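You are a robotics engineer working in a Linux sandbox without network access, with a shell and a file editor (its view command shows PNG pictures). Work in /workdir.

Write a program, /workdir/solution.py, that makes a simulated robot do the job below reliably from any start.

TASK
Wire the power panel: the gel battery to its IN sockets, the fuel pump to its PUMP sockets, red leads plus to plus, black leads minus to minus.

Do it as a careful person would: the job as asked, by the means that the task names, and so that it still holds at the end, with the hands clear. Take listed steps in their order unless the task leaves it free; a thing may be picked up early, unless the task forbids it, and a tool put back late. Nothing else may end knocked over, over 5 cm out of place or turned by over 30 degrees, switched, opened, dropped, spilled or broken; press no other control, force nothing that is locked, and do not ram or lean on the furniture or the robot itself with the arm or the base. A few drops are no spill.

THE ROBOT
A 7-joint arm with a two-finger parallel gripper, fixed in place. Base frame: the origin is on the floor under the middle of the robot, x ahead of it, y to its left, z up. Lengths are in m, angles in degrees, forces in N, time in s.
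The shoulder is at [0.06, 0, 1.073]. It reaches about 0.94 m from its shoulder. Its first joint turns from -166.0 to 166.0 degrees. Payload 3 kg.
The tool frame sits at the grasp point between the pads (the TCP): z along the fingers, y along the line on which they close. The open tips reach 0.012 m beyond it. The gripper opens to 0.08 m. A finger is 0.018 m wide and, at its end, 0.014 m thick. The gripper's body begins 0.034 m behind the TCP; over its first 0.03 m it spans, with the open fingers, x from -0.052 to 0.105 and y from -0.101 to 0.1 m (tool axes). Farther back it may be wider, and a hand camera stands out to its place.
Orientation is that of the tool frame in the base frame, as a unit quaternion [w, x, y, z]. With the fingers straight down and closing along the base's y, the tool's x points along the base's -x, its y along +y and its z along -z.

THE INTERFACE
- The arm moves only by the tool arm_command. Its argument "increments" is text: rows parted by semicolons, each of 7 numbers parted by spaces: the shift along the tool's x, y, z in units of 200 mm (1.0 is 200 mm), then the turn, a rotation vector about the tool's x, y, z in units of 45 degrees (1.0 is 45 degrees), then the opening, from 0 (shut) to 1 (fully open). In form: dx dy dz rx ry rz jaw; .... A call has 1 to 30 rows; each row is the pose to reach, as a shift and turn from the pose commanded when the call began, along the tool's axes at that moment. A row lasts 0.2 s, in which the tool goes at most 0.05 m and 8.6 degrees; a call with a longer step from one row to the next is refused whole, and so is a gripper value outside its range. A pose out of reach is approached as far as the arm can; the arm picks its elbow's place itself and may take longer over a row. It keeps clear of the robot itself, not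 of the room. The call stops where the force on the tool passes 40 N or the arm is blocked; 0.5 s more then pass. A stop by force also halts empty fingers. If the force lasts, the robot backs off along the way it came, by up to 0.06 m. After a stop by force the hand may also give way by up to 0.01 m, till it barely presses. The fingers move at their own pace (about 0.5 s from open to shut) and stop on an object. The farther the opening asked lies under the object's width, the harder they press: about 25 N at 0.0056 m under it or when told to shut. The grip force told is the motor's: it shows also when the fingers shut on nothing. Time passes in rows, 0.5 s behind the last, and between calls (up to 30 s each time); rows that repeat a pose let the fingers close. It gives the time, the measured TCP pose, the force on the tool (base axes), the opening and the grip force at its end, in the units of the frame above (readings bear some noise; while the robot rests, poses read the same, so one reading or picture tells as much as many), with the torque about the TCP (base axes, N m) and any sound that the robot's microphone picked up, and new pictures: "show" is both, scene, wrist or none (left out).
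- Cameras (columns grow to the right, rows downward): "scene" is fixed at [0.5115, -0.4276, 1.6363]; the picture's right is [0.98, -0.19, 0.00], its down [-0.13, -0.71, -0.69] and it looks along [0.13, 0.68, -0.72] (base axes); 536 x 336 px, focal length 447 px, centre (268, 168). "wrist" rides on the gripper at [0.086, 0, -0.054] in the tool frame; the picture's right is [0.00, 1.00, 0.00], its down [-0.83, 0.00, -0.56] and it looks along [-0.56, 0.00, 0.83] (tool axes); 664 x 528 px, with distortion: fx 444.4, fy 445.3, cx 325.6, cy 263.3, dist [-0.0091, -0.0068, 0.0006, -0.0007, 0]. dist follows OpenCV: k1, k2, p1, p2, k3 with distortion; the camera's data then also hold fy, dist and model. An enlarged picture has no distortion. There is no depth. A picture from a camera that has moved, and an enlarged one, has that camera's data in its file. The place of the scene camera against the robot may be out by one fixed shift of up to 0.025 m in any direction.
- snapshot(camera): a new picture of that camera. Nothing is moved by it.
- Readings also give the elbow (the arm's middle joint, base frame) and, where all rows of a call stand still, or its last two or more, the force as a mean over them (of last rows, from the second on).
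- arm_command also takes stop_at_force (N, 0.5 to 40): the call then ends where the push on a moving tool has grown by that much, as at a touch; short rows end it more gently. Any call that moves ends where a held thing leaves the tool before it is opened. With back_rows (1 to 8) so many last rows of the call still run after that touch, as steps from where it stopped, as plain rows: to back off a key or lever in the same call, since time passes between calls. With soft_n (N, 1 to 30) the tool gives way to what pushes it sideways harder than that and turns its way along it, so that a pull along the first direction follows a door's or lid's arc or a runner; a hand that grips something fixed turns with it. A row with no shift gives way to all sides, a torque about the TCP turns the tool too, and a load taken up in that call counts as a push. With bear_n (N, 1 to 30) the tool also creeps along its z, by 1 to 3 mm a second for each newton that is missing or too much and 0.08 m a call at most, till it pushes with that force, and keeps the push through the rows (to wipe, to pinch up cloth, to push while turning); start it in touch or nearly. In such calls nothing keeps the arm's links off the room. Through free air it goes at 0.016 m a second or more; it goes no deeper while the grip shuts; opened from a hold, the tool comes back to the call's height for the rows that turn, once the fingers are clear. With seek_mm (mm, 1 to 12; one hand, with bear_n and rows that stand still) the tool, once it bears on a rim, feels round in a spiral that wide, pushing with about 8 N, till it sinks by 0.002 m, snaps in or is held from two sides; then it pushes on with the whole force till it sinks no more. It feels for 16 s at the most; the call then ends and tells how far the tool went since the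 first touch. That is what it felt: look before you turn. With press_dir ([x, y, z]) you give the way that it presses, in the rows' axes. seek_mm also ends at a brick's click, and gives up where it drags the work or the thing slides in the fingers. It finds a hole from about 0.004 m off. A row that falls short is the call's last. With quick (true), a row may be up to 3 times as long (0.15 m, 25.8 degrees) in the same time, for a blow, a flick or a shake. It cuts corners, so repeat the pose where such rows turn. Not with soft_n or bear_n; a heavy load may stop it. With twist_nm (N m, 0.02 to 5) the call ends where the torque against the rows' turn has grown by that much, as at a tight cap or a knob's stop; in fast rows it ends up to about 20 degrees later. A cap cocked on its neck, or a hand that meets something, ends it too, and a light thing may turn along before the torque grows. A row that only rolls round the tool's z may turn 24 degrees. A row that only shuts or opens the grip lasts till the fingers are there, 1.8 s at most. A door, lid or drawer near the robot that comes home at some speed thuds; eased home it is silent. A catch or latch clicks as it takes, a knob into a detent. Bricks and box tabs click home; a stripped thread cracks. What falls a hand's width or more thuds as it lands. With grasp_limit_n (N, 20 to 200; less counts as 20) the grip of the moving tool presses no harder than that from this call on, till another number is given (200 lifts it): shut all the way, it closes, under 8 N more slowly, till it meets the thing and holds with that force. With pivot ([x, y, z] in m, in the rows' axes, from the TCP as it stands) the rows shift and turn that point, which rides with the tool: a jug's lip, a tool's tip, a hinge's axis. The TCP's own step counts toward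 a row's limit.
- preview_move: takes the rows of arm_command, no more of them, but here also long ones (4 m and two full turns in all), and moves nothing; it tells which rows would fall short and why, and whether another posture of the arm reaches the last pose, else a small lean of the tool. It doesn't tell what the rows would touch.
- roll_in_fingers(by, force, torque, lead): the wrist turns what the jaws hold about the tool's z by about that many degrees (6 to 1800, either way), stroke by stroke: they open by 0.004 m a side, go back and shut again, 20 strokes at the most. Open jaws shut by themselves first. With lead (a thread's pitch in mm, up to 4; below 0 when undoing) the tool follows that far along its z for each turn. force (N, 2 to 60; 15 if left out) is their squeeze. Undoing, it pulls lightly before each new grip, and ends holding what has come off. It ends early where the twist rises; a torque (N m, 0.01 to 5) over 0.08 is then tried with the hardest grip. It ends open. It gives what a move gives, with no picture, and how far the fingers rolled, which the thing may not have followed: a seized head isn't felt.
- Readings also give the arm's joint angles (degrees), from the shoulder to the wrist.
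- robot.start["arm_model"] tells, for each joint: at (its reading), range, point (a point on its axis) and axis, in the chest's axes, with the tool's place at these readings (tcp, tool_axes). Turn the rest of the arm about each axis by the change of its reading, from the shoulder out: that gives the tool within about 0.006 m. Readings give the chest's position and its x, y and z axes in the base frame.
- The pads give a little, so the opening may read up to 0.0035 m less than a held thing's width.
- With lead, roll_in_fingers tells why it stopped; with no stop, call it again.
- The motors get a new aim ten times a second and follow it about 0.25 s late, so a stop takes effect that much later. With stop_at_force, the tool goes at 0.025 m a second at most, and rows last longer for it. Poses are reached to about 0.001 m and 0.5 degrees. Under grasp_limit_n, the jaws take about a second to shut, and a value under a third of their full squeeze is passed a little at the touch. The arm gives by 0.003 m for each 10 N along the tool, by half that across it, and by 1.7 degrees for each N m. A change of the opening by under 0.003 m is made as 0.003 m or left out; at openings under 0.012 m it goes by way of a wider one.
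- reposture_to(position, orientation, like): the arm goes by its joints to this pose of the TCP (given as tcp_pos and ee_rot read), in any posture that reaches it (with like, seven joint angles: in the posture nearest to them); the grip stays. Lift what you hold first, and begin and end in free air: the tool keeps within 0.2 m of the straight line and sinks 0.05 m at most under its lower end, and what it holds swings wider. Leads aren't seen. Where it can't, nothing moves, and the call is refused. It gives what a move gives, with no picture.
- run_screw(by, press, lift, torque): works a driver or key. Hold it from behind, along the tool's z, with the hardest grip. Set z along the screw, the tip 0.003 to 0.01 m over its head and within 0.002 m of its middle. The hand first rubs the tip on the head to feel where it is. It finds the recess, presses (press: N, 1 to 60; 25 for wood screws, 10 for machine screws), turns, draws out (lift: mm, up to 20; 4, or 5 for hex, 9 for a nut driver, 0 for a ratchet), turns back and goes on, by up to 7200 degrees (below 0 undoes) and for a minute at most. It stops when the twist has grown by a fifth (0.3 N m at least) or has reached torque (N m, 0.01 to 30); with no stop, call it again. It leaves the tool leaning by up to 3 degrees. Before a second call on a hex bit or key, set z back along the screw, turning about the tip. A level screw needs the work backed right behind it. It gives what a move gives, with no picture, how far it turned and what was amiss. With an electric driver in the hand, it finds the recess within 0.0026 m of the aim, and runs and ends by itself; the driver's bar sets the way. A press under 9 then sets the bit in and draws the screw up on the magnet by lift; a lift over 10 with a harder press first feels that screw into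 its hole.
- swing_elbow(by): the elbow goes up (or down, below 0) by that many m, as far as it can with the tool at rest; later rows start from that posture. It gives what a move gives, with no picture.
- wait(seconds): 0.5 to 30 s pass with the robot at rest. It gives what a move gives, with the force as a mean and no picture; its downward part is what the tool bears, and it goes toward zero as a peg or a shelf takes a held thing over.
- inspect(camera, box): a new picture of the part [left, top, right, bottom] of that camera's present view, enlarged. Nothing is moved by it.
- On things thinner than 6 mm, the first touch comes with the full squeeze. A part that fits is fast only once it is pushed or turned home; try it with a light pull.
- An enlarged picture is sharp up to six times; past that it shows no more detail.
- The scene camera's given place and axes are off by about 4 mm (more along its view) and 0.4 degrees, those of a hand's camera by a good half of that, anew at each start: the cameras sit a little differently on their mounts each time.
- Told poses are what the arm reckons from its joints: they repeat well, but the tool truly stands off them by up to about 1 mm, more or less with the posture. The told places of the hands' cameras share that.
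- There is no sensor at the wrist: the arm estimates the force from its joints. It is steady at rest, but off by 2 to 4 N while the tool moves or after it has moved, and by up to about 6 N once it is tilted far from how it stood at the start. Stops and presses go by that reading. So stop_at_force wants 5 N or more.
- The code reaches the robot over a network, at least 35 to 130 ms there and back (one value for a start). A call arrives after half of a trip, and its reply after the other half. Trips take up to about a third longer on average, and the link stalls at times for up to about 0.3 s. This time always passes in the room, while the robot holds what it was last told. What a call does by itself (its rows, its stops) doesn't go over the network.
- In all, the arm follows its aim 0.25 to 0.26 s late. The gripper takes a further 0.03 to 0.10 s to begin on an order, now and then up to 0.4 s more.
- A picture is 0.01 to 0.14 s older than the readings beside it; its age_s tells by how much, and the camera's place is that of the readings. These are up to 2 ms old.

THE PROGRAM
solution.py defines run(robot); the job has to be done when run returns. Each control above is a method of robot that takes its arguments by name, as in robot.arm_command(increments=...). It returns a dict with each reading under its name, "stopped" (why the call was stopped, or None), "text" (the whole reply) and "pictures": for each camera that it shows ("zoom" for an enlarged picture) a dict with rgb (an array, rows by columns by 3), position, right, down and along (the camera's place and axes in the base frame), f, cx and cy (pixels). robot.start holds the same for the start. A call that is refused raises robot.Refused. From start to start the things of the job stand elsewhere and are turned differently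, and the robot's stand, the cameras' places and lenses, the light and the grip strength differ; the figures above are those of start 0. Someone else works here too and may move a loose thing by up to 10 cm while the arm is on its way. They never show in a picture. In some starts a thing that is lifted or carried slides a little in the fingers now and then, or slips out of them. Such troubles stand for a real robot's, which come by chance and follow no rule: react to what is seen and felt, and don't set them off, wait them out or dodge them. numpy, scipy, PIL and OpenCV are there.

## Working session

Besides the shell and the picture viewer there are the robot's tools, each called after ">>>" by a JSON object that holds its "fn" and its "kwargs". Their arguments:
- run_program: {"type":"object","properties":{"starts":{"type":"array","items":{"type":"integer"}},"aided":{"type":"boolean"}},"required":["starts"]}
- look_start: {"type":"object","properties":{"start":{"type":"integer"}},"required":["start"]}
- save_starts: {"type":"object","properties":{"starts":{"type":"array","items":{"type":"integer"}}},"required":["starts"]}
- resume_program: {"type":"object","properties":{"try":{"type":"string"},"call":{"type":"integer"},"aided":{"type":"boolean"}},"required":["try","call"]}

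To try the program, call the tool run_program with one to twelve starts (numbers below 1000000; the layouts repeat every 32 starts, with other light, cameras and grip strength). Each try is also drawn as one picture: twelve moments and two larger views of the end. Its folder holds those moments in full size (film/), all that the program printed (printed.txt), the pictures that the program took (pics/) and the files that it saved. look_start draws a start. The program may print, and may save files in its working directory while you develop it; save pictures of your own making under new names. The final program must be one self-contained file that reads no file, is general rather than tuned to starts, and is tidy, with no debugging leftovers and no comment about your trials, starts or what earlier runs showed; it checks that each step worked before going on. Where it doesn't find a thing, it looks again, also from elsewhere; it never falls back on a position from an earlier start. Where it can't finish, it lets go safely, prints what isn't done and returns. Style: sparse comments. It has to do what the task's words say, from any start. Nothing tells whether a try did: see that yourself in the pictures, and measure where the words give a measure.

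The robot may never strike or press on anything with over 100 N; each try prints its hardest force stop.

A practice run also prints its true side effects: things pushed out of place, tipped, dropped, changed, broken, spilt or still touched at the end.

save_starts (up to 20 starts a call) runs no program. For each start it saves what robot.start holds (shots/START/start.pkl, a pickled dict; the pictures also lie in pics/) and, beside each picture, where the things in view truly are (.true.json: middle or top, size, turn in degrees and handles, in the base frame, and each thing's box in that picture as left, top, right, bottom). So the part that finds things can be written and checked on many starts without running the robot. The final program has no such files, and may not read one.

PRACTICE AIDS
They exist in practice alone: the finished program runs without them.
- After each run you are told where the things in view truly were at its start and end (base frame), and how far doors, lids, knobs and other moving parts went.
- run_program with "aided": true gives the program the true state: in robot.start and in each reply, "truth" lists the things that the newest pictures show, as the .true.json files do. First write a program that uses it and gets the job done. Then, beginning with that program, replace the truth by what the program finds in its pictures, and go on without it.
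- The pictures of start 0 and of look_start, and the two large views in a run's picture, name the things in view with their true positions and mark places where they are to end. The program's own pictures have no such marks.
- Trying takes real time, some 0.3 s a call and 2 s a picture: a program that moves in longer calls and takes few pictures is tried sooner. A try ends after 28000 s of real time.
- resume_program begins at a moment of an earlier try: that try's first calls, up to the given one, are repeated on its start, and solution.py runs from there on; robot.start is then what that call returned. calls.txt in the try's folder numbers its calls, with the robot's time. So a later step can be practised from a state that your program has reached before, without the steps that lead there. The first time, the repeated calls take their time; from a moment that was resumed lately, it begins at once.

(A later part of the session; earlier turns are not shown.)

```bash
cd /workdir && sed -n 900,1440p cand.py
```

```text
        for j in twists:
            before, left = twists[j][parent], twist(marks, i, j)
            stays_under = (layers[:, i, j] < 0) & self.contact(states, p ^ 1, j).any(1)[parent]
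            under = np.where(left == 1, marks[:, 2 * i, j] != marks[:, 2 * i + 1, j], stays_under)
            layers[:, i, j] = (1 - 2 * under) * (left < 2)
            layers[:, j, i] = -layers[:, i, j]
            # Hooked leads drag each other along, and a cord follows its plug over another one only if it goes well past it.
            cost += (before > 1) * (left >= before) * (2 + 15 * way)
            narrow = 1 - ramp(np.abs(after[:, None] - fronts[:, 2 * j:2 * j + 2]).min(1), 0.02, 0.07)
            cost += 2 * narrow * (left != before) * ((i // 2 != j // 2) | (before > 1))
            if i // 2 != j // 2:
                cost += 2 * plugged * (left > 0) + self.contact(new, p, j).any(1) * (0.5 + 3 * plugged)
        return parent, new, marks, layers, cost

    def estimate(self, states, twists):
        """Cost still to come, apart from hindrances; in a finished state, the cost of what is left tangled."""
        total = sum(self.to_go[i, states[:, 2 * i], states[:, 2 * i + 1]] for i in range(4))
        done = (states == self.home).reshape(-1, 4, 2).all(-1)
        for (i, j), turns in zip(PAIRS, twists.T):
            if i // 2 == j // 2:
                total += 3 * np.maximum(turns - 1, 0)
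            else:
                total += np.maximum(3 * turns, 7 * turns - 4) + 30 * turns * (done[:, i] & done[:, j])
        return total

    def outlook(self, states, layers):
        """A guess at what the hindrances to the loose plugs will cost."""
        return sum(0.8 * np.minimum(self.hindrance(states, p, True) + self.burden(states, layers, p), 4)
                   * (states[:, p] != self.home) for p in range(8))

    def plan(self, width=1500):
        """The cheapest moves found, each as a plug's number and its new pose."""
        states, marks, layers = self.start, self.marks, self.layers
        costs, routes = np.zeros(1), np.zeros((1, 0, 2), int)
        self.cost, best_route, nearest = np.inf, [], np.inf
        mix = np.random.default_rng(0).integers(1, 2 ** 40, 30)
        while len(states) and routes.shape[1] < 32:
            options = [self.moves(states, marks, layers, p) for p in range(8)]
            moved = np.concatenate([np.full(len(option[0]), p) for p, option in enumerate(options)])
            parent, states, marks, layers, extra = map(np.concatenate, zip(*options))
            twists = all_twists(marks)
            costs, to_come = costs[parent] + extra + 0.5 * (twists > 1).any(1), self.estimate(states, twists)
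            totals = costs + to_come
            kinds = np.c_[(states == self.home).reshape(-1, 4, 2).sum(-1), twists[:, 1:5], twists[:, [0, 5]] > 1] @ mix[:10]
            order = np.flatnonzero(totals < self.cost)
            order = order[best_of_kinds(totals[order], kinds[order], 8 * width)]
            keys = np.c_[states[order], twists[order], layers[order].reshape(-1, 16)] @ mix
            order = order[np.unique(keys, return_index=True)[1]]
            outlook = totals[order] + self.outlook(states[order], layers[order])
            order = order[best_of_kinds(outlook, kinds[order], width)]
            states, marks, layers, costs, to_come = (values[order] for values in (states, marks, layers, costs, to_come))
            step = np.c_[moved[order], states[np.arange(len(order)), moved[order]]]
            routes = np.concatenate([routes[parent[order]], step[:, None]], 1)
            finished = np.where((states == self.home).all(1), costs + to_come, np.inf)
            promise = to_come + 0.2 * costs
            if finished.min(initial=np.inf) < self.cost:
                self.cost, best_route = finished.min(), routes[finished.argmin()]
            elif self.cost == np.inf and promise.min(initial=np.inf) < nearest:
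                nearest, best_route = promise.min(), routes[promise.argmin()]
        return [(p, self.places[p, place]) for p, place in best_route]

    def best_grip(self, p, firm):
        return int(np.argmin(self.grip_table(self.start, p)[0] + 99 * firm * ~self.firm[p]))

    def spare_spot(self, p):
        """The best spot for a plug that has to be laid down."""
        _, states, marks, _, costs = self.moves(self.start, self.marks, self.layers, p)
        costs = np.where(states[:, p] < self.home, costs + self.estimate(states, all_twists(marks)), np.inf)
        return self.places[p, states[costs.argmin(), p]] if np.isfinite(costs).any() else spot_before(self.plugs[p])

    def anchoring_move(self, i):
        """The next move that plugs a lead in, whatever it drags along."""
        gaps = SOCKET_X[2 * i:2 * i + 2] - self.plugs[2 * i:2 * i + 2, 0][::-1]
        costs = {p: self.hindrance(self.start, p, True)[0] + (max(0.08 - gap, 0) / 0.04) ** 2
                 for p, gap in zip((2 * i, 2 * i + 1), gaps * [-1, 1]) if not is_in(self.plugs[p])}
        p = min(costs, key=costs.get)
        return p, self.places[p, -1] if self.hindrance(self.start, p, True)[0] < 8 else self.spare_spot(p)

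    def drawing_move(self, i, anchor):
        """The plug by which to draw a lead out of one that is plugged in, where to lay it, and how far to draw it first."""
        way = 1 if anchor < 2 else -1
        p, turning_x = 2 * i + (way > 0), SOCKET_X[2 * anchor + (way > 0)] + 0.39 * way
        costs = sum(self.spot_risk[j, self.start[0, 2 * j], self.start[0, 2 * j + 1], p, 1:-1] for j in range(4) if j != i)
        spot = 1 + np.argmin(costs + ((self.places[p, 1:-1, 0] - turning_x + 0.14 * way) / 0.06) ** 4)
        return p, self.places[p, spot], np.array([turning_x, -0.09, -0.6 * way, PLUG_HALF_WIDTH])


def edge_maps(rgb, angles):
    """How sharply a picture changes across lines of each direction."""
    log = blur(np.log(rgb + 8), 1.5)
    gx, gy = cv2.Sobel(log, cv2.CV_32F, 1, 0), cv2.Sobel(log, cv2.CV_32F, 0, 1)
    maps = []
    for cos, sin in zip(np.cos(angles), np.sin(angles)):
        step = np.maximum(np.linalg.norm(gx * cos + gy * sin, axis=-1) - np.linalg.norm(gy * cos - gx * sin, axis=-1), 0)
        strength = step / (step + 0.25)
        maps.append(blur(strength, 1.2) - blur(strength, 5))
    return np.array(maps)


def held_plug(view, tcp):
    """Tip and pitch of the plug in the fingers, from the edges of its rear face, its cone and its front."""
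    maps = edge_maps(view.rgb, np.radians(np.arange(0, 180, 20)))
    arc, run = np.radians(np.linspace(-20, 200, 23)), np.linspace(-0.003, 0.003, 23)[:, None]
    ring, ups, rights = np.c_[np.cos(arc), 0 * arc, np.sin(arc)], UP + 0 * run, RIGHT + 0 * run
    normals = np.array([ring, ups, rights, -rights, ring, ups])
    edges = normals * np.array([0.0043, 0.0048, 0.0048, 0.0048, 0.0027, PLUG_HALF_WIDTH])[:, None, None]
    edges += [0 * ring, run * RIGHT, run * UP, run * UP, 0 * ring - [0, 0.01, 0], run * RIGHT + [0, 0.025, 0]]
    slants = np.round(np.degrees(np.arctan2(normals[..., 2], -normals[..., 0])) / 20).astype(int) % len(maps)
    level = np.array([0, PLUG_REAR + GRIP_BACK, PLUG_HALF_WIDTH - GRIP_HEIGHT])

    def scores(poses, parts):
        turns = Rotation.from_rotvec(poses[:, 3:] * RIGHT).as_matrix()
        points = tcp + level + poses[:, None, None, :3] + np.einsum("nij,pkj->npki", turns, edges[:parts])
        columns, rows = np.moveaxis(np.clip(np.round(view.pixels(points)).astype(int), 0, np.array(maps.shape[:0:-1]) - 1), -1, 0)
        strength = maps[slants[:parts], rows, columns].mean(-1)
        front, top, middle = (rows[:, [part], 11] for part in (-1, 1, 2))
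        strength[:, 5:] = np.where(front - top > 0.36 * (top - middle), strength[:, 5:], 0.1)
        # A plug that lay nose down was gripped with its rear end higher.
        unlikely = 8 * np.maximum(-0.026 * poses[:, 3] - poses[:, 2] - 0.002, 0)
        return np.average(strength, 1, [3, 1, 0.5, 0.5, 1.5, 1][:parts]) - unlikely

    poses = grid(np.arange(-10, 11) * 0.0002, np.arange(-3, 2) * 0.0025, np.arange(-20, 56) * 0.0002, [0])
    faces = poses[np.argsort(-scores(poses, 4))[:8]]
    poses = (faces[:, None] + grid([0], [0], np.arange(-1, 2) * 0.00015, np.radians(np.arange(-24, 13, 0.25)))).reshape(-1, 4)
    pose = poses[scores(poses, 6).argmax()]
    sight = tcp + level + pose[:3] - view.eye
    rear = view.eye + sight * (1 - pose[1] / sight[1])
    return rear + (PLUG_TIP - PLUG_REAR) * np.array([0, np.cos(pose[3]), np.sin(pose[3])]), pose[3]


class Arm:
    """Motion and pictures, in the fixture frame."""

    def __init__(self, robot):
        self.robot, self.reply = robot, robot.start
        self.frame, self.camera_shift = Frame(), np.zeros(3)
        self.gap = min(robot.start["opening"], 0.08)
        self.hand_camera = self.in_hand(robot.start["pictures"]["wrist"])

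    @property
    def pos(self):
        return self.frame.local(self.reply["tcp_pos"])

    @property
    def axes(self):
        return self.frame.axes.T @ Rotation.from_quat(np.roll(self.reply["ee_rot"], -1)).as_matrix()

    @property
    def force(self):
        return np.array(self.reply["contact_force"]) @ self.frame.axes

    def heard(self, sound):
        return sound in str(self.reply.get("heard"))

    def line(self, pos=None, axes=None, gap=None, step=0.045, rest=0, after=None):
        """Poses, one for each row, that lead straight to the given one."""
        path = list(after or [])
        pos0, axes0, gap0 = path[-1] if path else (self.pos, self.axes, self.gap)
        shift = np.zeros(3) if pos is None else np.asarray(pos, float) - pos0
        turn = np.zeros(3) if axes is None else Rotation.from_matrix(axes0.T @ axes).as_rotvec()
        count = max(1, int(np.ceil(max(np.linalg.norm(shift) / step, np.linalg.norm(turn) / 0.135))))
        for t in np.arange(1, count + 1) / count:
            path.append((pos0 + t * shift, axes0 @ Rotation.from_rotvec(t * turn).as_matrix(), gap0 if gap is None else gap))
        return path + path[-1:] * rest

    def follow(self, path, **options):
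        """Run the poses; True if the arm wasn't stopped and didn't fall short."""
        while path:
            pos0, axes0 = self.pos, self.axes
            rows = [[*((pos - pos0) @ axes0 / 0.2), *(Rotation.from_matrix(axes0.T @ axes).as_rotvec() / (np.pi / 4)), gap / 0.08]
                    for pos, axes, gap in path[:30]]
            self.reply = self.robot.arm_command(increments="; ".join(" ".join(f"{v:.5f}" for v in row) for row in rows), **options)
            (pos, _, self.gap), path = path[len(rows) - 1], path[30:]
            if self.reply["stopped"] or np.linalg.norm(self.pos - pos) > 0.008:
                return False
        return True

    def move(self, pos=None, axes=None, gap=None, step=0.045, rest=0, **options):
        return self.follow(self.line(pos, axes, gap, step, rest), **options)

    def through(self, points, axes=None, step=0.03, **options):
        path = []
        for point in points:
            path = self.line(point, axes, step=step, after=path)
        return self.follow(path, **options)

    def straighten(self):
        """Undo the drift of the first and third joints against each other, which would bring them to their ends."""
        joints, pos = self.reply["joint angles"], self.reply["tcp_pos"]
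        if abs(joints[2]) > 35:
            like = [float(np.degrees(np.arctan2(pos[1], pos[0]))), abs(joints[1]), 0, joints[3], 0, *joints[5:]]
            with contextlib.suppress(self.robot.Refused):
                self.reply = self.robot.reposture_to(position=pos, orientation=self.reply["ee_rot"], like=like)

    def view(self, picture):
        return View(picture, self.frame, self.camera_shift)

    def look(self):
        return self.view(self.robot.snapshot(camera="wrist")["pictures"]["wrist"])

    def in_hand(self, picture):
        """A wrist picture from the present pose, placed in the tool frame."""
        return View(picture, Frame(self.frame.world(self.pos), self.frame.axes @ self.axes))

    def zoom(self, point):
        """The wrist picture around a point, enlarged four times."""
        size = np.array(self.hand_camera.rgb.shape[1::-1])
        corner = np.clip(self.hand_camera.pixels((point - self.pos) @ self.axes) - size / 8, 0, size - size // 4).astype(int)
        return self.view(self.robot.inspect(camera="wrist", box=np.r_[corner, corner + size // 4].tolist())["pictures"]["zoom"])


OPEN_GAP, RELEASE_GAP = 0.08, 0.021
HOVER_HEIGHT, CARRY_HEIGHT, SLIDE_LIFT = 0.1, 0.086, 0.012
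OFF_SOCKET, PARKED = np.array([0, -0.025, 0.055]), np.array([0, -0.17, 0.38])
GENTLY = {"step": 0.005, "stop_at_force": 12}
SURVEYS = (((-0.23, 0.0, 0.235), -0.11, 0.26), ((-0.34, -0.12, 0.12, 0.34), -0.14, 0.22), ((-0.2, 0.0, 0.2), -0.08, 0.32))
MOST_MOVES, PATIENCE = 70, 14


def way_down(grip, shift):
    """The TCP's way to a grip: hovering, low beside it, just over it, at it."""
    pos, fingers = grip[[0, 1, 3]], hand_axes(grip[2])[:, 2]
    rise = fingers / fingers[2]
    return [pos + shift + (HOVER_HEIGHT - pos[2]) * rise, pos + shift + SLIDE_LIFT * rise, pos + SLIDE_LIFT * rise, pos]


def pitched(pos, axes, pivot, angle):
    """A pose turned nose up about a point."""
    turn = Rotation.from_rotvec(angle * RIGHT).as_matrix()
    return pivot + turn @ (pos - pivot), turn @ axes


class Job:
    def __init__(self, robot):
        self.robot, self.arm = robot, Arm(robot)
        self.sockets = grid(SOCKET_X, [0], [SOCKET_HEIGHT])
        self.snapped = np.zeros(8, bool)
        self.recalled, self.tried, self.knot, self.idle = [], [], None, 0

    def rough_frames(self):
        """Guesses at the fixture frame: from the scene camera, then from elsewhere with the arm out of the way."""
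        arm = self.arm
        yield find_fixture(View(self.robot.start["pictures"]["scene"]))[0]
        for heading in np.radians([0, 35, 70, -35, -70]):
            arm.frame = Frame()
            arm.move(turn_z(heading) @ [0.42, 0, 1.28], hand_axes(heading - np.pi / 2, 0), rest=1)
            views = View(self.robot.snapshot(camera="scene")["pictures"]["scene"]), arm.look()
            yield max(map(find_fixture, views), key=lambda found: found[1])[0]

    def find_sockets(self, rough):
        """Set the frame and the sockets from close by. False if they aren't near the rough frame."""
        arm = self.arm
        arm.frame = rough
        pictures, in_hand, frame = [], [], None
        for x, y in ((-0.15, -0.11), (0.15, -0.11), (0, -0.18), (-0.2, -0.16), (0.2, -0.16)):
            if frame is None:
                arm.move([x, y, 0.21], hand_axes(0, 0), OPEN_GAP, rest=1)
                pictures.append(arm.look().picture)
                in_hand.append(arm.in_hand(pictures[-1]))
            if frame is None and len(pictures) > 1:
                arm.camera_shift = camera_shift(in_hand, OPEN_GAP)
                frame = refine_fixture(rough, [arm.view(picture) for picture in pictures])
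        if frame is None:
            return False
        arm.frame = frame
        for pair in ([5, 7], [4, 6], [1, 3], [0, 2]):
            arm.move([self.sockets[pair, 0].mean(), -0.045, 0.075], hand_axes(), rest=1)
            view = arm.look()
            for p in pair:
                hole = find_hole(view, self.sockets[p])
                if hole is not None:
                    self.sockets[p] = hole
        return True

    def shows_hole(self, p):
        """Look from close by whether a socket is empty."""
        arm = self.arm
        pose = arm.pos, arm.axes
        arm.move(self.sockets[p] + [0, -0.1, 0.06], hand_axes(), rest=1)
        hole = find_hole(arm.look(), self.sockets[p])
        arm.move(*pose)
        return hole is not None

    def seated_plugs(self, pictures, colour):
        """Scores and poses of the plugs that may be in sockets."""
        found = []
        for p in np.flatnonzero(np.repeat(COLOURS, 2) == colour):
            x = self.sockets[p, 0]
            score, pose = min(pictures, key=lambda picture: abs(picture.view.eye[0] - x)).plug_in(x, colour)
            if self.snapped[p] and score < 0.15 and self.shows_hole(p):
                self.snapped[p] = False
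            if score > 0.3 or self.snapped[p]:
                y = pose[1] if score > 0.3 else SEATED_Y
                found.append((score + 0.2 + 0.6 * self.snapped[p], np.array([x, y, 0, SOCKET_HEIGHT])))
        return found

    def loose_plugs(self, colour):
        """Poses of the loose plugs as they were last seen or left."""
        return [pose for p, pose in self.recalled if COLOURS[p // 2] == colour and not is_in(pose)]

    def slip_out_of_loop(self):
        """Free a finger that a cord is looped round: slacken it, lean the hand to either side and draw it back."""
        arm = self.arm
        low = np.array([arm.pos[0], -0.09, HOVER_HEIGHT])
        for lean in (0.7, -0.7):
            axes = Rotation.from_rotvec(lean * AHEAD).as_matrix() @ hand_axes(0, 0)
            arm.move(low, axes, **GENTLY)
            if arm.move(low - 0.15 * axes[:, 2], **GENTLY):
                break

    def survey(self):
        """The four leads as they lie now, or None."""
        arm, pictures, leads = self.arm, [], None
        for stations, y, height in SURVEYS:
            for x in stations if arm.pos[0] < 0 else stations[::-1]:
                viewpoint = [x, y, height], hand_axes(0, np.radians(-20)), OPEN_GAP
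                if not arm.move(*viewpoint, rest=1) and arm.reply["stopped"]:
                    self.slip_out_of_loop()
                    arm.move(*viewpoint, rest=1)
                pictures.append(BenchPicture(arm.look()))
                arm.straighten()
            last_try = leads is None and stations == SURVEYS[-1][0]
            red, black = (find_leads(pictures, colour, self.seated_plugs(pictures[:3], colour), self.loose_plugs(colour), last_try)
                          for colour in COLOURS[:2])
            if red and black:
                leads = [red[0], black[0], red[1], black[1]]
                if all(lead.clear for lead in leads):
                    break
        return leads

    def holds_plug(self):
        return 0.0095 < self.arm.reply["opening"] < 0.0135

    def holds_something(self):
        return self.arm.reply["opening"] > 0.001

    def grasp(self, grip, shift):
        """Come down from hovering and shut the fingers. False if they met something on the way."""
        arm, way = self.arm, way_down(grip, shift)
        arm.move(way[1] + 0.1 * (way[0] - way[1]), step=0.03)
        arm.through([way[1], *np.linspace(way[2], way[3], 7)], **GENTLY)
        if np.linalg.norm(arm.pos - way[-1]) > 0.004:
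            return False
        arm.move(gap=0)
        return True

    def let_go(self, grip, shift):
        self.arm.move(gap=grip[4])
        way = way_down(grip, shift)
        self.arm.through(np.array(way[2::-1]) + self.arm.pos - way[-1])

    def lift(self, shift):
        low = self.arm.pos + SLIDE_LIFT * UP
        return self.arm.through([low, low + shift, [*(low + shift)[:2], CARRY_HEIGHT]], **GENTLY)

    def lay(self, grip, shift):
        """Carry the held plug over to a grip and let it go there. False if it was held back on the way."""
        arm, pos = self.arm, grip[[0, 1, 3]]
        if not arm.move([*(pos + shift)[:2], arm.pos[2]], hand_axes(grip[2]), **GENTLY):
            return False
        low = pos + SLIDE_LIFT * UP
        arm.through([low + shift, *np.linspace(low, pos + 0.001 * UP, 6)], **GENTLY)
        if arm.pos[2] > low[2] + 0.015:
            return False
        self.let_go(grip, shift)
        return True

    def lay_down_here(self):
        """Lower whatever is still held, open the fingers and rise."""
        arm = self.arm
        if self.holds_something():
            arm.move([arm.pos[0], min(arm.pos[1], LAY_Y), arm.pos[2]], **GENTLY)
            arm.move([*arm.pos[:2], GRIP_HEIGHT + 0.001], **GENTLY)
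        arm.move(gap=RELEASE_GAP)
        arm.move([*arm.pos[:2], HOVER_HEIGHT], step=0.03)

    def bring_to_socket(self, p):
        """Carry the held plug to its socket, look how it sits in the fingers, and aim it level at the hole."""
        arm = self.arm
        before = self.sockets[p] + [0, -PLUG_TIP - GRIP_BACK - 0.014, GRIP_HEIGHT - PLUG_HALF_WIDTH]
        above = [before[0], before[1] - 0.004, CARRY_HEIGHT]
        if not (arm.through([above, before], hand_axes(), **GENTLY) and arm.move(rest=1)):
            return False
        tip, pitch = held_plug(arm.zoom(arm.pos - 0.005 * UP), arm.pos)
        pos, axes = pitched(arm.pos, arm.axes, tip, np.clip(np.radians(0.6) - pitch, -0.15, 0.36))
        return arm.move(pos + self.sockets[p] - 0.006 * AHEAD - tip, axes, rest=1, **GENTLY)

    def press_home(self, p):
        """Push the held plug in until it snaps and let it go; else draw it out again. True if it snapped."""
        arm, start = self.arm, self.arm.pos
        arm.move(rest=2, bear_n=25, seek_mm=4, press_dir=list(arm.axes[1]))
        for rock in np.radians(np.diff([0, 3, 6, 0, -3, -6])):
            if arm.heard("snap") or not self.holds_plug():
                break
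            arm.move(*pitched(arm.pos, arm.axes, self.sockets[p], rock), rest=4, bear_n=28, press_dir=list(arm.axes[1]))
        self.snapped[p] = arm.heard("snap")
        if self.snapped[p]:
            arm.move(gap=RELEASE_GAP)
            arm.move(arm.pos + OFF_SOCKET, step=0.03)
        else:
            arm.through([[start[0], LAY_Y + 0.008, start[2]], [start[0], LAY_Y, CARRY_HEIGHT]], step=0.008)
        return self.snapped[p]

    def grip_in_socket(self, plug):
        arm = self.arm
        pos = plug_points(plug, [[0, -GRIP_BACK, GRIP_HEIGHT - PLUG_HALF_WIDTH]])[0]
        arm.move(pos + OFF_SOCKET, hand_axes(), RELEASE_GAP)
        if arm.move(pos, **GENTLY):
            arm.move(gap=0)
            if self.holds_plug():
                return True
        arm.move(gap=RELEASE_GAP)
        arm.move(pos + OFF_SOCKET, step=0.03)
        return False

    def reseat(self, plug):
        """Push home a plug that sticks loosely in its socket."""
        if self.grip_in_socket(plug) and not self.press_home(socket_of(plug)):
            self.lay_down_here()

    def unplug(self, p, plug, goal, points):
        """Draw a plug out of its socket and lay it down at a spot."""
        arm = self.arm
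        if self.grip_in_socket(plug):
            self.snapped[socket_of(plug)] = False
            arm.move([arm.pos[0], LAY_Y + 0.008, arm.pos[2]], step=0.004)
            self.recalled.append((p, goal))
            there = body_grips(goal)
            if not (arm.move([arm.pos[0], LAY_Y, CARRY_HEIGHT], **GENTLY) and self.lay(there, way_in(there, goal, points))):
                self.lay_down_here()

    def move_plug(self, planner, p, goal, via=None):
        """Move a plug to a spot or into its socket, as far as that goes without force; first to the pose `via`, if given."""
        arm, plug = self.arm, planner.plugs[p]
        others = np.delete(planner.points, p // 2, 0).reshape(-1, 4)
        if is_in(plug):
            self.unplug(p, plug, goal, others)
            return
        choice = planner.best_grip(p, is_in(goal))
        self.tried.append((p, planner.plugs[[p, p ^ 1]], choice, goal))
        grip = planner.grips[p, choice].copy()
        shift = way_in(grip, plug, planner.points.reshape(-1, 4))
        arm.move(way_down(grip, shift)[0], hand_axes(grip[2]), grip[4], rest=1)
        score, seen = BenchPicture(arm.look()).fit(poses_around(plug, 0.001), COLOURS[p // 2], False)
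        if score > 0.3:
            grip[:2] += 0.6 * (seen - plug)[:2]
        elif not planner.tried_here[p]:
            return
        on_body = grip[3] > CORD_GRIP_HEIGHT
        if not (self.grasp(grip, shift) and (self.holds_plug() if on_body else self.holds_something())):
            if on_body and not self.holds_something():
                del self.recalled[p]
            self.let_go(grip, shift)
            return
        free = self.lift(shift)
        if free and via is not None:
            there = laying_grip(grip, plug, via)
            free = arm.move([*there[:2], CARRY_HEIGHT], hand_axes(there[2]), **GENTLY)
        if free and is_in(goal):
            free = self.bring_to_socket(p)
            if free and self.press_home(p):
                return
            goal = planner.spare_spot(p)
        if free and self.holds_something():
            self.recalled.append((p, goal))
            there = laying_grip(grip, plug, goal)
            if self.lay(there, way_in(there, goal, others)):
                return
        if not (self.holds_something() and self.lay(grip, shift)):
            self.lay_down_here()

    def next_move(self, planner, leads, tangle):
        """The arguments of the next move, or None. Of two leads in a knot, one is plugged in and the other drawn out of it."""
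        if self.knot is None or self.idle > PATIENCE:
            self.knot = tangle.knot(leads, self.idle > PATIENCE)
            self.idle = 0 if self.knot else self.idle
        if self.knot is None:
            plan = planner.plan()
            return plan[0] if plan else None
        anchor, other = self.knot
        if not leads[anchor].seated.all():
            return planner.anchoring_move(anchor)
        for p in 2 * other + np.flatnonzero(leads[other].seated):
            return p, spot_before(planner.plugs[p])
        self.knot = None
        return planner.drawing_move(other, anchor)

    def wire_up(self):
        """Do the job. Returns what kept it from being done, or None."""
        if not any(self.find_sockets(frame) for frame in self.rough_frames() if frame):
            return "the battery, panel and pump weren't found"
        tangle, moved, most_in = None, None, 0
        for _ in range(MOST_MOVES):
            leads = self.survey()
            if leads is None:
                return "the four leads weren't all found"
            plugs, tangle = np.concatenate([lead.plugs for lead in leads]), Tangle(leads, tangle, moved)
            self.recalled = list(enumerate(plugs))
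            sockets = {p: socket_of(plugs[p]) for p in np.flatnonzero(is_in(plugs))}
            self.snapped &= np.isin(np.arange(8), [socket for p, socket in sockets.items() if plugs[p, 1] > SEATED_Y - 0.003])
            self.idle, most_in = (self.idle + 1) * (self.snapped.sum() <= most_in), max(most_in, self.snapped.sum())
            astray = [p for p, socket in sockets.items() if socket != p]
            unsure = [p for p, socket in sockets.items() if not self.snapped[socket]]
            if astray:
                moved = astray[0]
                self.unplug(moved, plugs[moved], spot_before(plugs[moved]), np.zeros((0, 4)))
            elif unsure:
                moved = unsure[0]
                self.reseat(plugs[moved])
            elif self.snapped.all():
                self.arm.move(PARKED)
                return None
            else:
                planner = Planner(leads, tangle, self.tried)
                move = self.next_move(planner, leads, tangle)
                if move is None:
                    return "no way was found to move the leads"
                self.move_plug(planner, *move)
                moved, tangle = move[0], tangle if len(move) == 2 else None
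        return "the plugs couldn't be got in"


def run(robot):
    job = Job(robot)
    try:
        trouble = job.wire_up()
    except Exception as error:
        trouble = f"the work broke off ({error})"
        if job.arm.gap == 0:
            with contextlib.suppress(robot.Refused):
                job.lay_down_here()
    if trouble is None:
        print("Done: the battery is wired to IN and the fuel pump to PUMP.")
    else:
        empty = [" ".join(socket) for socket, snapped in zip(SOCKETS, job.snapped) if not snapped]
        print(f"Not done: {trouble}. Not plugged in: {', '.join(empty) or 'none known, but the last check failed'}.")
```

```bash
cd /workdir && cp cand.py solution.py && cp cand.py final_040.py && rm -rf src_040 && cp -r src src_040 && md5sum solution.py && ls runs | tail -12 && ls runs/039_start80008 && head -30 runs/039_start80008/calls.txt | cut -c1-200
```

```text
2f54773e17f880184e5df6303f33c120  solution.py
038_start7197
038_start7199
039_start80000
039_start80001
039_start80002
039_start80003
039_start80004
039_start80005
039_start80006
039_start80007
039_start80008
039_start80009
calls.txt
film
film.png
pics
printed.txt
solution.py
1 2.7 s arm_command
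2 2.8 s snapshot
3 5.0 s arm_command
4 5.0 s snapshot
5 7.2 s arm_command
6 7.3 s snapshot
7 8.7 s arm_command
8 8.7 s snapshot
9 10.5 s arm_command
10 10.6 s snapshot
11 12.0 s arm_command
12 12.1 s snapshot
13 14.1 s arm_command
14 14.2 s snapshot
15 16.2 s arm_command
16 16.3 s snapshot
17 18.2 s reposture_to
18 20.3 s arm_command
19 20.4 s snapshot
20 27.8 s arm_command
21 27.8 s snapshot
22 29.1 s arm_command
23 31.4 s arm_command
24 32.4 s arm_command
25 36.2 s arm_command
26 41.5 s arm_command
27 42.5 s arm_command
28 42.6 s inspect
29 44.2 s arm_command
30 49.0 s arm_command
```

>>> {"fn": "run_program", "kwargs": {"starts": [80040,80010,80011,80012,80013,80014,80015,80016,80017,80018,80019,80020]}}

```text
start 80040: the program ran to its end; ended at 399 s after 221 calls; force stops 0; side effects: none; picture: runs/040_start80040/film.png
truly, at the start (base frame, m): red lead middle [0.395, 0.27, 0.823]; red plug middle [0.407, 0.368, 0.826], turned -46.0 degrees; red plug middle [0.494, 0.279, 0.826], turned -46.0 degrees; black lead middle [0.456, 0.255, 0.822]; black plug middle [0.49, 0.348, 0.826], turned -59.0 degrees; black plug middle [0.554, 0.242, 0.826], turned -59.0 degrees; red lead middle [0.598, 0.16, 0.822]; red plug middle [0.618, 0.257, 0.826], turned -50.0 degrees; red plug middle [0.697, 0.162, 0.826], turned -50.0 degrees; black lead middle [0.769, -0.015, 0.822]; black plug middle [0.778, 0.083, 0.826], turned -44.0 degrees; black plug middle [0.868, -0.003, 0.826], turned -44.0 degrees
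truly, at the end (base frame, m): red lead middle [0.497, 0.335, 0.861]; red plug middle [0.507, 0.433, 0.868], turned -45.0 degrees; red plug middle [0.596, 0.345, 0.868], turned -45.0 degrees; black lead middle [0.521, 0.311, 0.859]; black plug middle [0.532, 0.409, 0.868], turned -45.0 degrees; black plug middle [0.62, 0.321, 0.868], turned -45.0 degrees; red lead middle [0.725, 0.109, 0.859]; red plug middle [0.73, 0.21, 0.868], turned -45.0 degrees; red plug middle [0.826, 0.115, 0.868], turned -45.0 degrees; black lead middle [0.748, 0.085, 0.862]; black plug middle [0.754, 0.186, 0.868], turned -45.0 degrees; black plug middle [0.85, 0.091, 0.868], turned -45.0 degrees
truly, parts that move: bench scale tare button slides from 0 (shut) to 2 (open) mm: -0 at the start, -0 to -0 on the way, -0 at the end
Done: the battery is wired to IN and the fuel pump to PUMP.

start 80010: the program ran to its end; ended at 384 s after 207 calls; force stops 0; side effects: none; picture: runs/040_start80010/film.png
truly, at the start (base frame, m): red lead middle [0.303, 0.302, 0.821]; red plug middle [0.292, 0.399, 0.826], turned -31.0 degrees; red plug middle [0.398, 0.335, 0.826], turned -35.0 degrees; black lead middle [0.421, 0.233, 0.822]; black plug middle [0.454, 0.326, 0.826], turned -58.0 degrees; black plug middle [0.519, 0.22, 0.826], turned -58.0 degrees; red lead middle [0.567, 0.099, 0.822]; red plug middle [0.617, 0.185, 0.826], turned -69.0 degrees; red plug middle [0.661, 0.069, 0.826], turned -69.0 degrees; black lead middle [0.686, -0.05, 0.822]; black plug middle [0.741, 0.033, 0.826], turned -72.0 degrees; black plug middle [0.778, -0.085, 0.826], turned -72.0 degrees
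truly, at the end (base frame, m): red lead middle [0.462, 0.299, 0.861]; red plug middle [0.472, 0.397, 0.868], turned -45.0 degrees; red plug middle [0.561, 0.309, 0.868], turned -45.0 degrees; black lead middle [0.487, 0.275, 0.859]; black plug middle [0.496, 0.373, 0.868], turned -45.0 degrees; black plug middle [0.585, 0.285, 0.868], turned -45.0 degrees; red lead middle [0.686, 0.074, 0.86]; red plug middle [0.695, 0.175, 0.868], turned -45.0 degrees; red plug middle [0.791, 0.079, 0.868], turned -45.0 degrees; black lead middle [0.715, 0.05, 0.86]; black plug middle [0.719, 0.151, 0.868], turned -45.0 degrees; black plug middle [0.815, 0.055, 0.868], turned -45.0 degrees
truly, parts that move: bench scale tare button slides from 0 (shut) to 2 (open) mm: -0 at the start, -0 to -0 on the way, -0 at the end
Done: the battery is wired to IN and the fuel pump to PUMP.

start 80011: the program ran to its end; ended at 670 s after 349 calls; force stops 0; side effects: none; picture: runs/040_start80011/film.png
truly, at the start (base frame, m): red lead middle [0.374, 0.486, 0.822]; red plug middle [0.34, 0.579, 0.826], turned -18.0 degrees; red plug middle [0.458, 0.54, 0.826], turned -18.0 degrees; black lead middle [0.573, 0.294, 0.824]; black plug middle [0.584, 0.393, 0.826], turned -44.0 degrees; black plug middle [0.672, 0.306, 0.826], turned -45.0 degrees; red lead middle [0.613, 0.261, 0.824]; red plug middle [0.613, 0.361, 0.826], turned -37.0 degrees; red plug middle [0.707, 0.281, 0.826], turned -38.0 degrees; black lead middle [0.71, 0.119, 0.822]; black plug middle [0.74, 0.213, 0.826], turned -56.0 degrees; black plug middle [0.809, 0.11, 0.826], turned -56.0 degrees
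truly, at the end (base frame, m): red lead middle [0.498, 0.476, 0.86]; red plug middle [0.507, 0.574, 0.868], turned -45.0 degrees; red plug middle [0.596, 0.486, 0.868], turned -45.0 degrees; black lead middle [0.521, 0.452, 0.859]; black plug middle [0.532, 0.55, 0.868], turned -45.0 degrees; black plug middle [0.62, 0.462, 0.868], turned -45.0 degrees; red lead middle [0.725, 0.25, 0.859]; red plug middle [0.73, 0.352, 0.868], turned -45.0 degrees; red plug middle [0.826, 0.256, 0.868], turned -45.0 degrees; black lead middle [0.749, 0.226, 0.861]; black plug middle [0.754, 0.328, 0.868], turned -45.0 degrees; black plug middle [0.85, 0.232, 0.868], turned -45.0 degrees
truly, parts that move: bench scale tare button slides from 0 (shut) to 2 (open) mm: -0 at the start, -0 to -0 on the way, -0 at the end
Done: the battery is wired to IN and the fuel pump to PUMP.

start 80012: the program ran to its end; ended at 453 s after 232 calls; force stops 0; side effects: none; picture: runs/040_start80012/film.png
truly, at the start (base frame, m): red lead middle [0.395, 0.433, 0.822]; red plug middle [0.39, 0.531, 0.826], turned -36.0 degrees; red plug middle [0.491, 0.459, 0.826], turned -36.0 degrees; black lead middle [0.522, 0.269, 0.822]; black plug middle [0.509, 0.366, 0.826], turned -31.0 degrees; black plug middle [0.615, 0.302, 0.826], turned -31.0 degrees; red lead middle [0.648, 0.169, 0.822]; red plug middle [0.64, 0.268, 0.826], turned -34.0 degrees; red plug middle [0.742, 0.198, 0.826], turned -34.0 degrees; black lead middle [0.748, 0.036, 0.822]; black plug middle [0.738, 0.134, 0.826], turned -33.0 degrees; black plug middle [0.842, 0.066, 0.826], turned -33.0 degrees
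truly, at the end (base frame, m): red lead middle [0.498, 0.407, 0.859]; red plug middle [0.508, 0.503, 0.868], turned -45.0 degrees; red plug middle [0.596, 0.415, 0.868], turned -45.0 degrees; black lead middle [0.522, 0.377, 0.859]; black plug middle [0.532, 0.479, 0.868], turned -45.0 degrees; black plug middle [0.62, 0.391, 0.868], turned -45.0 degrees; red lead middle [0.731, 0.177, 0.857]; red plug middle [0.73, 0.281, 0.868], turned -45.0 degrees; red plug middle [0.826, 0.185, 0.868], turned -45.0 degrees; black lead middle [0.753, 0.148, 0.855]; black plug middle [0.755, 0.257, 0.868], turned -45.0 degrees; black plug middle [0.85, 0.161, 0.868], turned -45.0 degrees
truly, parts that move: bench scale tare button slides from 0 (shut) to 2 (open) mm: -0 at the start, -0 to -0 on the way, -0 at the end
Done: the battery is wired to IN and the fuel pump to PUMP.

start 80013: the program ran to its end; ended at 375 s after 211 calls; force stops 0; side effects: none; picture: runs/040_start80013/film.png
truly, at the start (base frame, m): red lead middle [0.261, 0.324, 0.82]; red plug middle [0.27, 0.423, 0.826], turned -44.0 degrees; red plug middle [0.359, 0.336, 0.826], turned -44.0 degrees; black lead middle [0.411, 0.235, 0.822]; black plug middle [0.474, 0.311, 0.826], turned -79.0 degrees; black plug middle [0.498, 0.189, 0.826], turned -79.0 degrees; red lead middle [0.553, 0.101, 0.822]; red plug middle [0.571, 0.198, 0.826], turned -50.0 degrees; red plug middle [0.652, 0.103, 0.826], turned -49.0 degrees; black lead middle [0.628, -0.028, 0.82]; black plug middle [0.665, 0.063, 0.826], turned -61.0 degrees; black plug middle [0.726, -0.045, 0.826], turned -61.0 degrees
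truly, at the end (base frame, m): red lead middle [0.426, 0.335, 0.862]; red plug middle [0.437, 0.433, 0.868], turned -45.0 degrees; red plug middle [0.525, 0.345, 0.868], turned -45.0 degrees; black lead middle [0.451, 0.311, 0.859]; black plug middle [0.461, 0.409, 0.868], turned -45.0 degrees; black plug middle [0.549, 0.32, 0.868], turned -45.0 degrees; red lead middle [0.654, 0.109, 0.859]; red plug middle [0.66, 0.21, 0.868], turned -45.0 degrees; red plug middle [0.755, 0.115, 0.868], turned -45.0 degrees; black lead middle [0.681, 0.082, 0.861]; black plug middle [0.684, 0.186, 0.868], turned -45.0 degrees; black plug middle [0.779, 0.091, 0.868], turned -45.0 degrees
truly, parts that move: bench scale tare button slides from 0 (shut) to 2 (open) mm: -0 at the start, -0 to -0 on the way, -0 at the end
Done: the battery is wired to IN and the fuel pump to PUMP.

start 80014: the program ran to its end; ended at 394 s after 219 calls; force stops 0; side effects: none; picture: runs/040_start80014/film.png
truly, at the start (base frame, m): red lead middle [0.458, 0.342, 0.822]; red plug middle [0.435, 0.438, 0.826], turned -25.0 degrees; red plug middle [0.547, 0.385, 0.826], turned -25.0 degrees; black lead middle [0.564, 0.245, 0.823]; black plug middle [0.626, 0.322, 0.826], turned -78.0 degrees; black plug middle [0.652, 0.2, 0.826], turned -77.0 degrees; red lead middle [0.645, 0.177, 0.822]; red plug middle [0.677, 0.271, 0.826], turned -57.0 degrees; red plug middle [0.743, 0.167, 0.826], turned -57.0 degrees; black lead middle [0.668, 0.123, 0.824]; black plug middle [0.725, 0.214, 0.826], turned -76.0 degrees; black plug middle [0.754, 0.093, 0.826], turned -76.0 degrees
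truly, at the end (base frame, m): red lead middle [0.498, 0.405, 0.859]; red plug middle [0.507, 0.504, 0.868], turned -45.0 degrees; red plug middle [0.596, 0.415, 0.868], turned -45.0 degrees; black lead middle [0.521, 0.381, 0.862]; black plug middle [0.531, 0.48, 0.868], turned -45.0 degrees; black plug middle [0.62, 0.391, 0.868], turned -45.0 degrees; red lead middle [0.723, 0.181, 0.86]; red plug middle [0.73, 0.281, 0.868], turned -45.0 degrees; red plug middle [0.826, 0.186, 0.868], turned -45.0 degrees; black lead middle [0.758, 0.148, 0.86]; black plug middle [0.754, 0.257, 0.868], turned -45.0 degrees; black plug middle [0.85, 0.161, 0.868], turned -45.0 degrees
truly, parts that move: bench scale tare button slides from 0 (shut) to 2 (open) mm: -0 at the start, -0 to -0 on the way, -0 at the end
Done: the battery is wired to IN and the fuel pump to PUMP.

start 80015: the program ran to its end; ended at 366 s after 206 calls; force stops 0; side effects: none; picture: runs/040_start80015/film.png
truly, at the start (base frame, m): red lead middle [0.272, 0.37, 0.822]; red plug middle [0.269, 0.469, 0.826], turned -37.0 degrees; red plug middle [0.368, 0.394, 0.826], turned -37.0 degrees; black lead middle [0.404, 0.201, 0.821]; black plug middle [0.424, 0.298, 0.826], turned -51.0 degrees; black plug middle [0.503, 0.202, 0.826], turned -51.0 degrees; red lead middle [0.524, 0.106, 0.822]; red plug middle [0.569, 0.193, 0.826], turned -66.0 degrees; red plug middle [0.619, 0.08, 0.826], turned -66.0 degrees; black lead middle [0.66, 0.042, 0.825]; black plug middle [0.661, 0.141, 0.826], turned -40.0 degrees; black plug middle [0.756, 0.062, 0.826], turned -40.0 degrees
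truly, at the end (base frame, m): red lead middle [0.427, 0.335, 0.862]; red plug middle [0.437, 0.433, 0.868], turned -45.0 degrees; red plug middle [0.525, 0.344, 0.868], turned -45.0 degrees; black lead middle [0.451, 0.31, 0.861]; black plug middle [0.461, 0.409, 0.868], turned -45.0 degrees; black plug middle [0.549, 0.32, 0.868], turned -45.0 degrees; red lead middle [0.654, 0.109, 0.861]; red plug middle [0.66, 0.21, 0.868], turned -45.0 degrees; red plug middle [0.755, 0.114, 0.868], turned -45.0 degrees; black lead middle [0.679, 0.085, 0.863]; black plug middle [0.684, 0.186, 0.868], turned -45.0 degrees; black plug middle [0.779, 0.09, 0.868], turned -45.0 degrees
truly, parts that move: bench scale tare button slides from 0 (shut) to 2 (open) mm: -0 at the start, -0 to -0 on the way, -0 at the end
Done: the battery is wired to IN and the fuel pump to PUMP.

start 80016: the program ran to its end; ended at 508 s after 285 calls; force stops 0; side effects: none; picture: runs/040_start80016/film.png
truly, at the start (base frame, m): red lead middle [0.317, 0.437, 0.822]; red plug middle [0.359, 0.526, 0.826], turned -64.0 degrees; red plug middle [0.414, 0.415, 0.826], turned -64.0 degrees; black lead middle [0.451, 0.221, 0.823]; black plug middle [0.463, 0.319, 0.826], turned -46.0 degrees; black plug middle [0.55, 0.23, 0.826], turned -46.0 degrees; red lead middle [0.5, 0.204, 0.822]; red plug middle [0.541, 0.294, 0.826], turned -63.0 degrees; red plug middle [0.597, 0.183, 0.826], turned -63.0 degrees; black lead middle [0.662, 0.046, 0.822]; black plug middle [0.654, 0.145, 0.826], turned -34.0 degrees; black plug middle [0.757, 0.076, 0.826], turned -34.0 degrees
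truly, at the end (base frame, m): red lead middle [0.462, 0.37, 0.861]; red plug middle [0.472, 0.468, 0.868], turned -45.0 degrees; red plug middle [0.561, 0.38, 0.868], turned -45.0 degrees; black lead middle [0.486, 0.346, 0.859]; black plug middle [0.496, 0.444, 0.868], turned -45.0 degrees; black plug middle [0.585, 0.356, 0.868], turned -45.0 degrees; red lead middle [0.688, 0.146, 0.861]; red plug middle [0.695, 0.245, 0.868], turned -45.0 degrees; red plug middle [0.791, 0.15, 0.868], turned -45.0 degrees; black lead middle [0.713, 0.121, 0.859]; black plug middle [0.719, 0.221, 0.868], turned -45.0 degrees; black plug middle [0.815, 0.126, 0.868], turned -45.0 degrees
truly, parts that move: bench scale tare button slides from 0 (shut) to 2 (open) mm: -0 at the start, -0 to -0 on the way, -0 at the end
Done: the battery is wired to IN and the fuel pump to PUMP.

start 80017: the program ran to its end; ended at 414 s after 224 calls; force stops 0; side effects: none; picture: runs/040_start80017/film.png
truly, at the start (base frame, m): red lead middle [0.404, 0.371, 0.822]; red plug middle [0.417, 0.469, 0.826], turned -46.0 degrees; red plug middle [0.503, 0.38, 0.826], turned -46.0 degrees; black lead middle [0.402, 0.309, 0.823]; black plug middle [0.437, 0.401, 0.826], turned -59.0 degrees; black plug middle [0.5, 0.294, 0.826], turned -60.0 degrees; red lead middle [0.548, 0.167, 0.822]; red plug middle [0.578, 0.261, 0.826], turned -57.0 degrees; red plug middle [0.646, 0.158, 0.826], turned -57.0 degrees; black lead middle [0.695, -0.001, 0.822]; black plug middle [0.674, 0.095, 0.826], turned -26.0 degrees; black plug middle [0.785, 0.04, 0.826], turned -26.0 degrees
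truly, at the end (base frame, m): red lead middle [0.427, 0.405, 0.859]; red plug middle [0.437, 0.504, 0.868], turned -45.0 degrees; red plug middle [0.525, 0.415, 0.868], turned -45.0 degrees; black lead middle [0.451, 0.381, 0.861]; black plug middle [0.461, 0.48, 0.868], turned -45.0 degrees; black plug middle [0.549, 0.391, 0.868], turned -45.0 degrees; red lead middle [0.654, 0.18, 0.859]; red plug middle [0.66, 0.281, 0.868], turned -45.0 degrees; red plug middle [0.755, 0.185, 0.868], turned -45.0 degrees; black lead middle [0.678, 0.156, 0.861]; black plug middle [0.684, 0.257, 0.868], turned -45.0 degrees; black plug middle [0.779, 0.161, 0.868], turned -45.0 degrees
truly, parts that move: bench scale tare button slides from 0 (shut) to 2 (open) mm: -0 at the start, -0 to -0 on the way, -0 at the end
Done: the battery is wired to IN and the fuel pump to PUMP.

start 80018: the program ran to its end; ended at 432 s after 239 calls; force stops 0; side effects: none; picture: runs/040_start80018/film.png
truly, at the start (base frame, m): red lead middle [0.356, 0.42, 0.823]; red plug middle [0.37, 0.518, 0.826], turned -47.0 degrees; red plug middle [0.454, 0.428, 0.826], turned -47.0 degrees; black lead middle [0.418, 0.394, 0.822]; black plug middle [0.442, 0.489, 0.826], turned -53.0 degrees; black plug middle [0.516, 0.39, 0.826], turned -53.0 degrees; red lead middle [0.553, 0.241, 0.822]; red plug middle [0.53, 0.337, 0.826], turned -26.0 degrees; red plug middle [0.642, 0.283, 0.826], turned -26.0 degrees; black lead middle [0.722, 0.055, 0.822]; black plug middle [0.678, 0.143, 0.826], turned -12.0 degrees; black plug middle [0.799, 0.117, 0.826], turned -12.0 degrees
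truly, at the end (base frame, m): red lead middle [0.427, 0.476, 0.861]; red plug middle [0.437, 0.574, 0.868], turned -45.0 degrees; red plug middle [0.525, 0.486, 0.868], turned -45.0 degrees; black lead middle [0.451, 0.452, 0.859]; black plug middle [0.461, 0.55, 0.868], turned -45.0 degrees; black plug middle [0.549, 0.462, 0.868], turned -45.0 degrees; red lead middle [0.654, 0.25, 0.859]; red plug middle [0.66, 0.351, 0.868], turned -45.0 degrees; red plug middle [0.755, 0.256, 0.868], turned -45.0 degrees; black lead middle [0.678, 0.226, 0.861]; black plug middle [0.684, 0.327, 0.868], turned -45.0 degrees; black plug middle [0.779, 0.232, 0.868], turned -45.0 degrees
truly, parts that move: bench scale tare button slides from 0 (shut) to 2 (open) mm: -0 at the start, -0 to -0 on the way, -0 at the end
Done: the battery is wired to IN and the fuel pump to PUMP.

start 80019: the program ran to its end; ended at 564 s after 307 calls; force stops 0; side effects: none; picture: runs/040_start80019/film.png
truly, at the start (base frame, m): red lead middle [0.22, 0.431, 0.822]; red plug middle [0.191, 0.525, 0.826], turned -22.0 degrees; red plug middle [0.306, 0.479, 0.826], turned -22.0 degrees; black lead middle [0.428, 0.234, 0.822]; black plug middle [0.437, 0.332, 0.826], turned -44.0 degrees; black plug middle [0.526, 0.246, 0.826], turned -44.0 degrees; red lead middle [0.457, 0.141, 0.82]; red plug middle [0.446, 0.239, 0.826], turned -33.0 degrees; red plug middle [0.551, 0.172, 0.826], turned -32.0 degrees; black lead middle [0.679, 0.022, 0.822]; black plug middle [0.642, 0.113, 0.826], turned -16.0 degrees; black plug middle [0.761, 0.078, 0.826], turned -16.0 degrees
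truly, at the end (base frame, m): red lead middle [0.356, 0.405, 0.861]; red plug middle [0.366, 0.504, 0.868], turned -45.0 degrees; red plug middle [0.454, 0.415, 0.868], turned -45.0 degrees; black lead middle [0.38, 0.382, 0.859]; black plug middle [0.39, 0.48, 0.868], turned -45.0 degrees; black plug middle [0.479, 0.391, 0.868], turned -45.0 degrees; red lead middle [0.583, 0.18, 0.859]; red plug middle [0.589, 0.281, 0.868], turned -45.0 degrees; red plug middle [0.684, 0.185, 0.868], turned -45.0 degrees; black lead middle [0.607, 0.156, 0.862]; black plug middle [0.613, 0.257, 0.868], turned -45.0 degrees; black plug middle [0.708, 0.161, 0.868], turned -45.0 degrees
truly, parts that move: bench scale tare button slides from 0 (shut) to 2 (open) mm: -0 at the start, -0 to -0 on the way, -0 at the end
Done: the battery is wired to IN and the fuel pump to PUMP.

start 80020: the program ran to its end; ended at 431 s after 237 calls; force stops 0; side effects: none; picture: runs/040_start80020/film.png
truly, at the start (base frame, m): red lead middle [0.43, 0.311, 0.821]; red plug middle [0.443, 0.409, 0.826], turned -47.0 degrees; red plug middle [0.528, 0.319, 0.826], turned -47.0 degrees; black lead middle [0.564, 0.25, 0.823]; black plug middle [0.576, 0.355, 0.826], turned -46.0 degrees; black plug middle [0.662, 0.266, 0.826], turned -46.0 degrees; red lead middle [0.609, 0.203, 0.822]; red plug middle [0.61, 0.301, 0.826], turned -39.0 degrees; red plug middle [0.705, 0.223, 0.826], turned -39.0 degrees; black lead middle [0.789, -0.002, 0.822]; black plug middle [0.767, 0.094, 0.826], turned -26.0 degrees; black plug middle [0.878, 0.039, 0.826], turned -26.0 degrees
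truly, at the end (base frame, m): red lead middle [0.53, 0.372, 0.86]; red plug middle [0.543, 0.468, 0.868], turned -45.0 degrees; red plug middle [0.631, 0.38, 0.868], turned -45.0 degrees; black lead middle [0.558, 0.339, 0.858]; black plug middle [0.567, 0.444, 0.868], turned -45.0 degrees; black plug middle [0.655, 0.356, 0.868], turned -45.0 degrees; red lead middle [0.76, 0.145, 0.859]; red plug middle [0.766, 0.246, 0.868], turned -45.0 degrees; red plug middle [0.861, 0.15, 0.868], turned -45.0 degrees; black lead middle [0.785, 0.12, 0.861]; black plug middle [0.79, 0.222, 0.868], turned -45.0 degrees; black plug middle [0.885, 0.126, 0.868], turned -45.0 degrees
truly, parts that move: bench scale tare button slides from 0 (shut) to 2 (open) mm: -0 at the start, -0 to -0 on the way, -0 at the end
Done: the battery is wired to IN and the fuel pump to PUMP.
```

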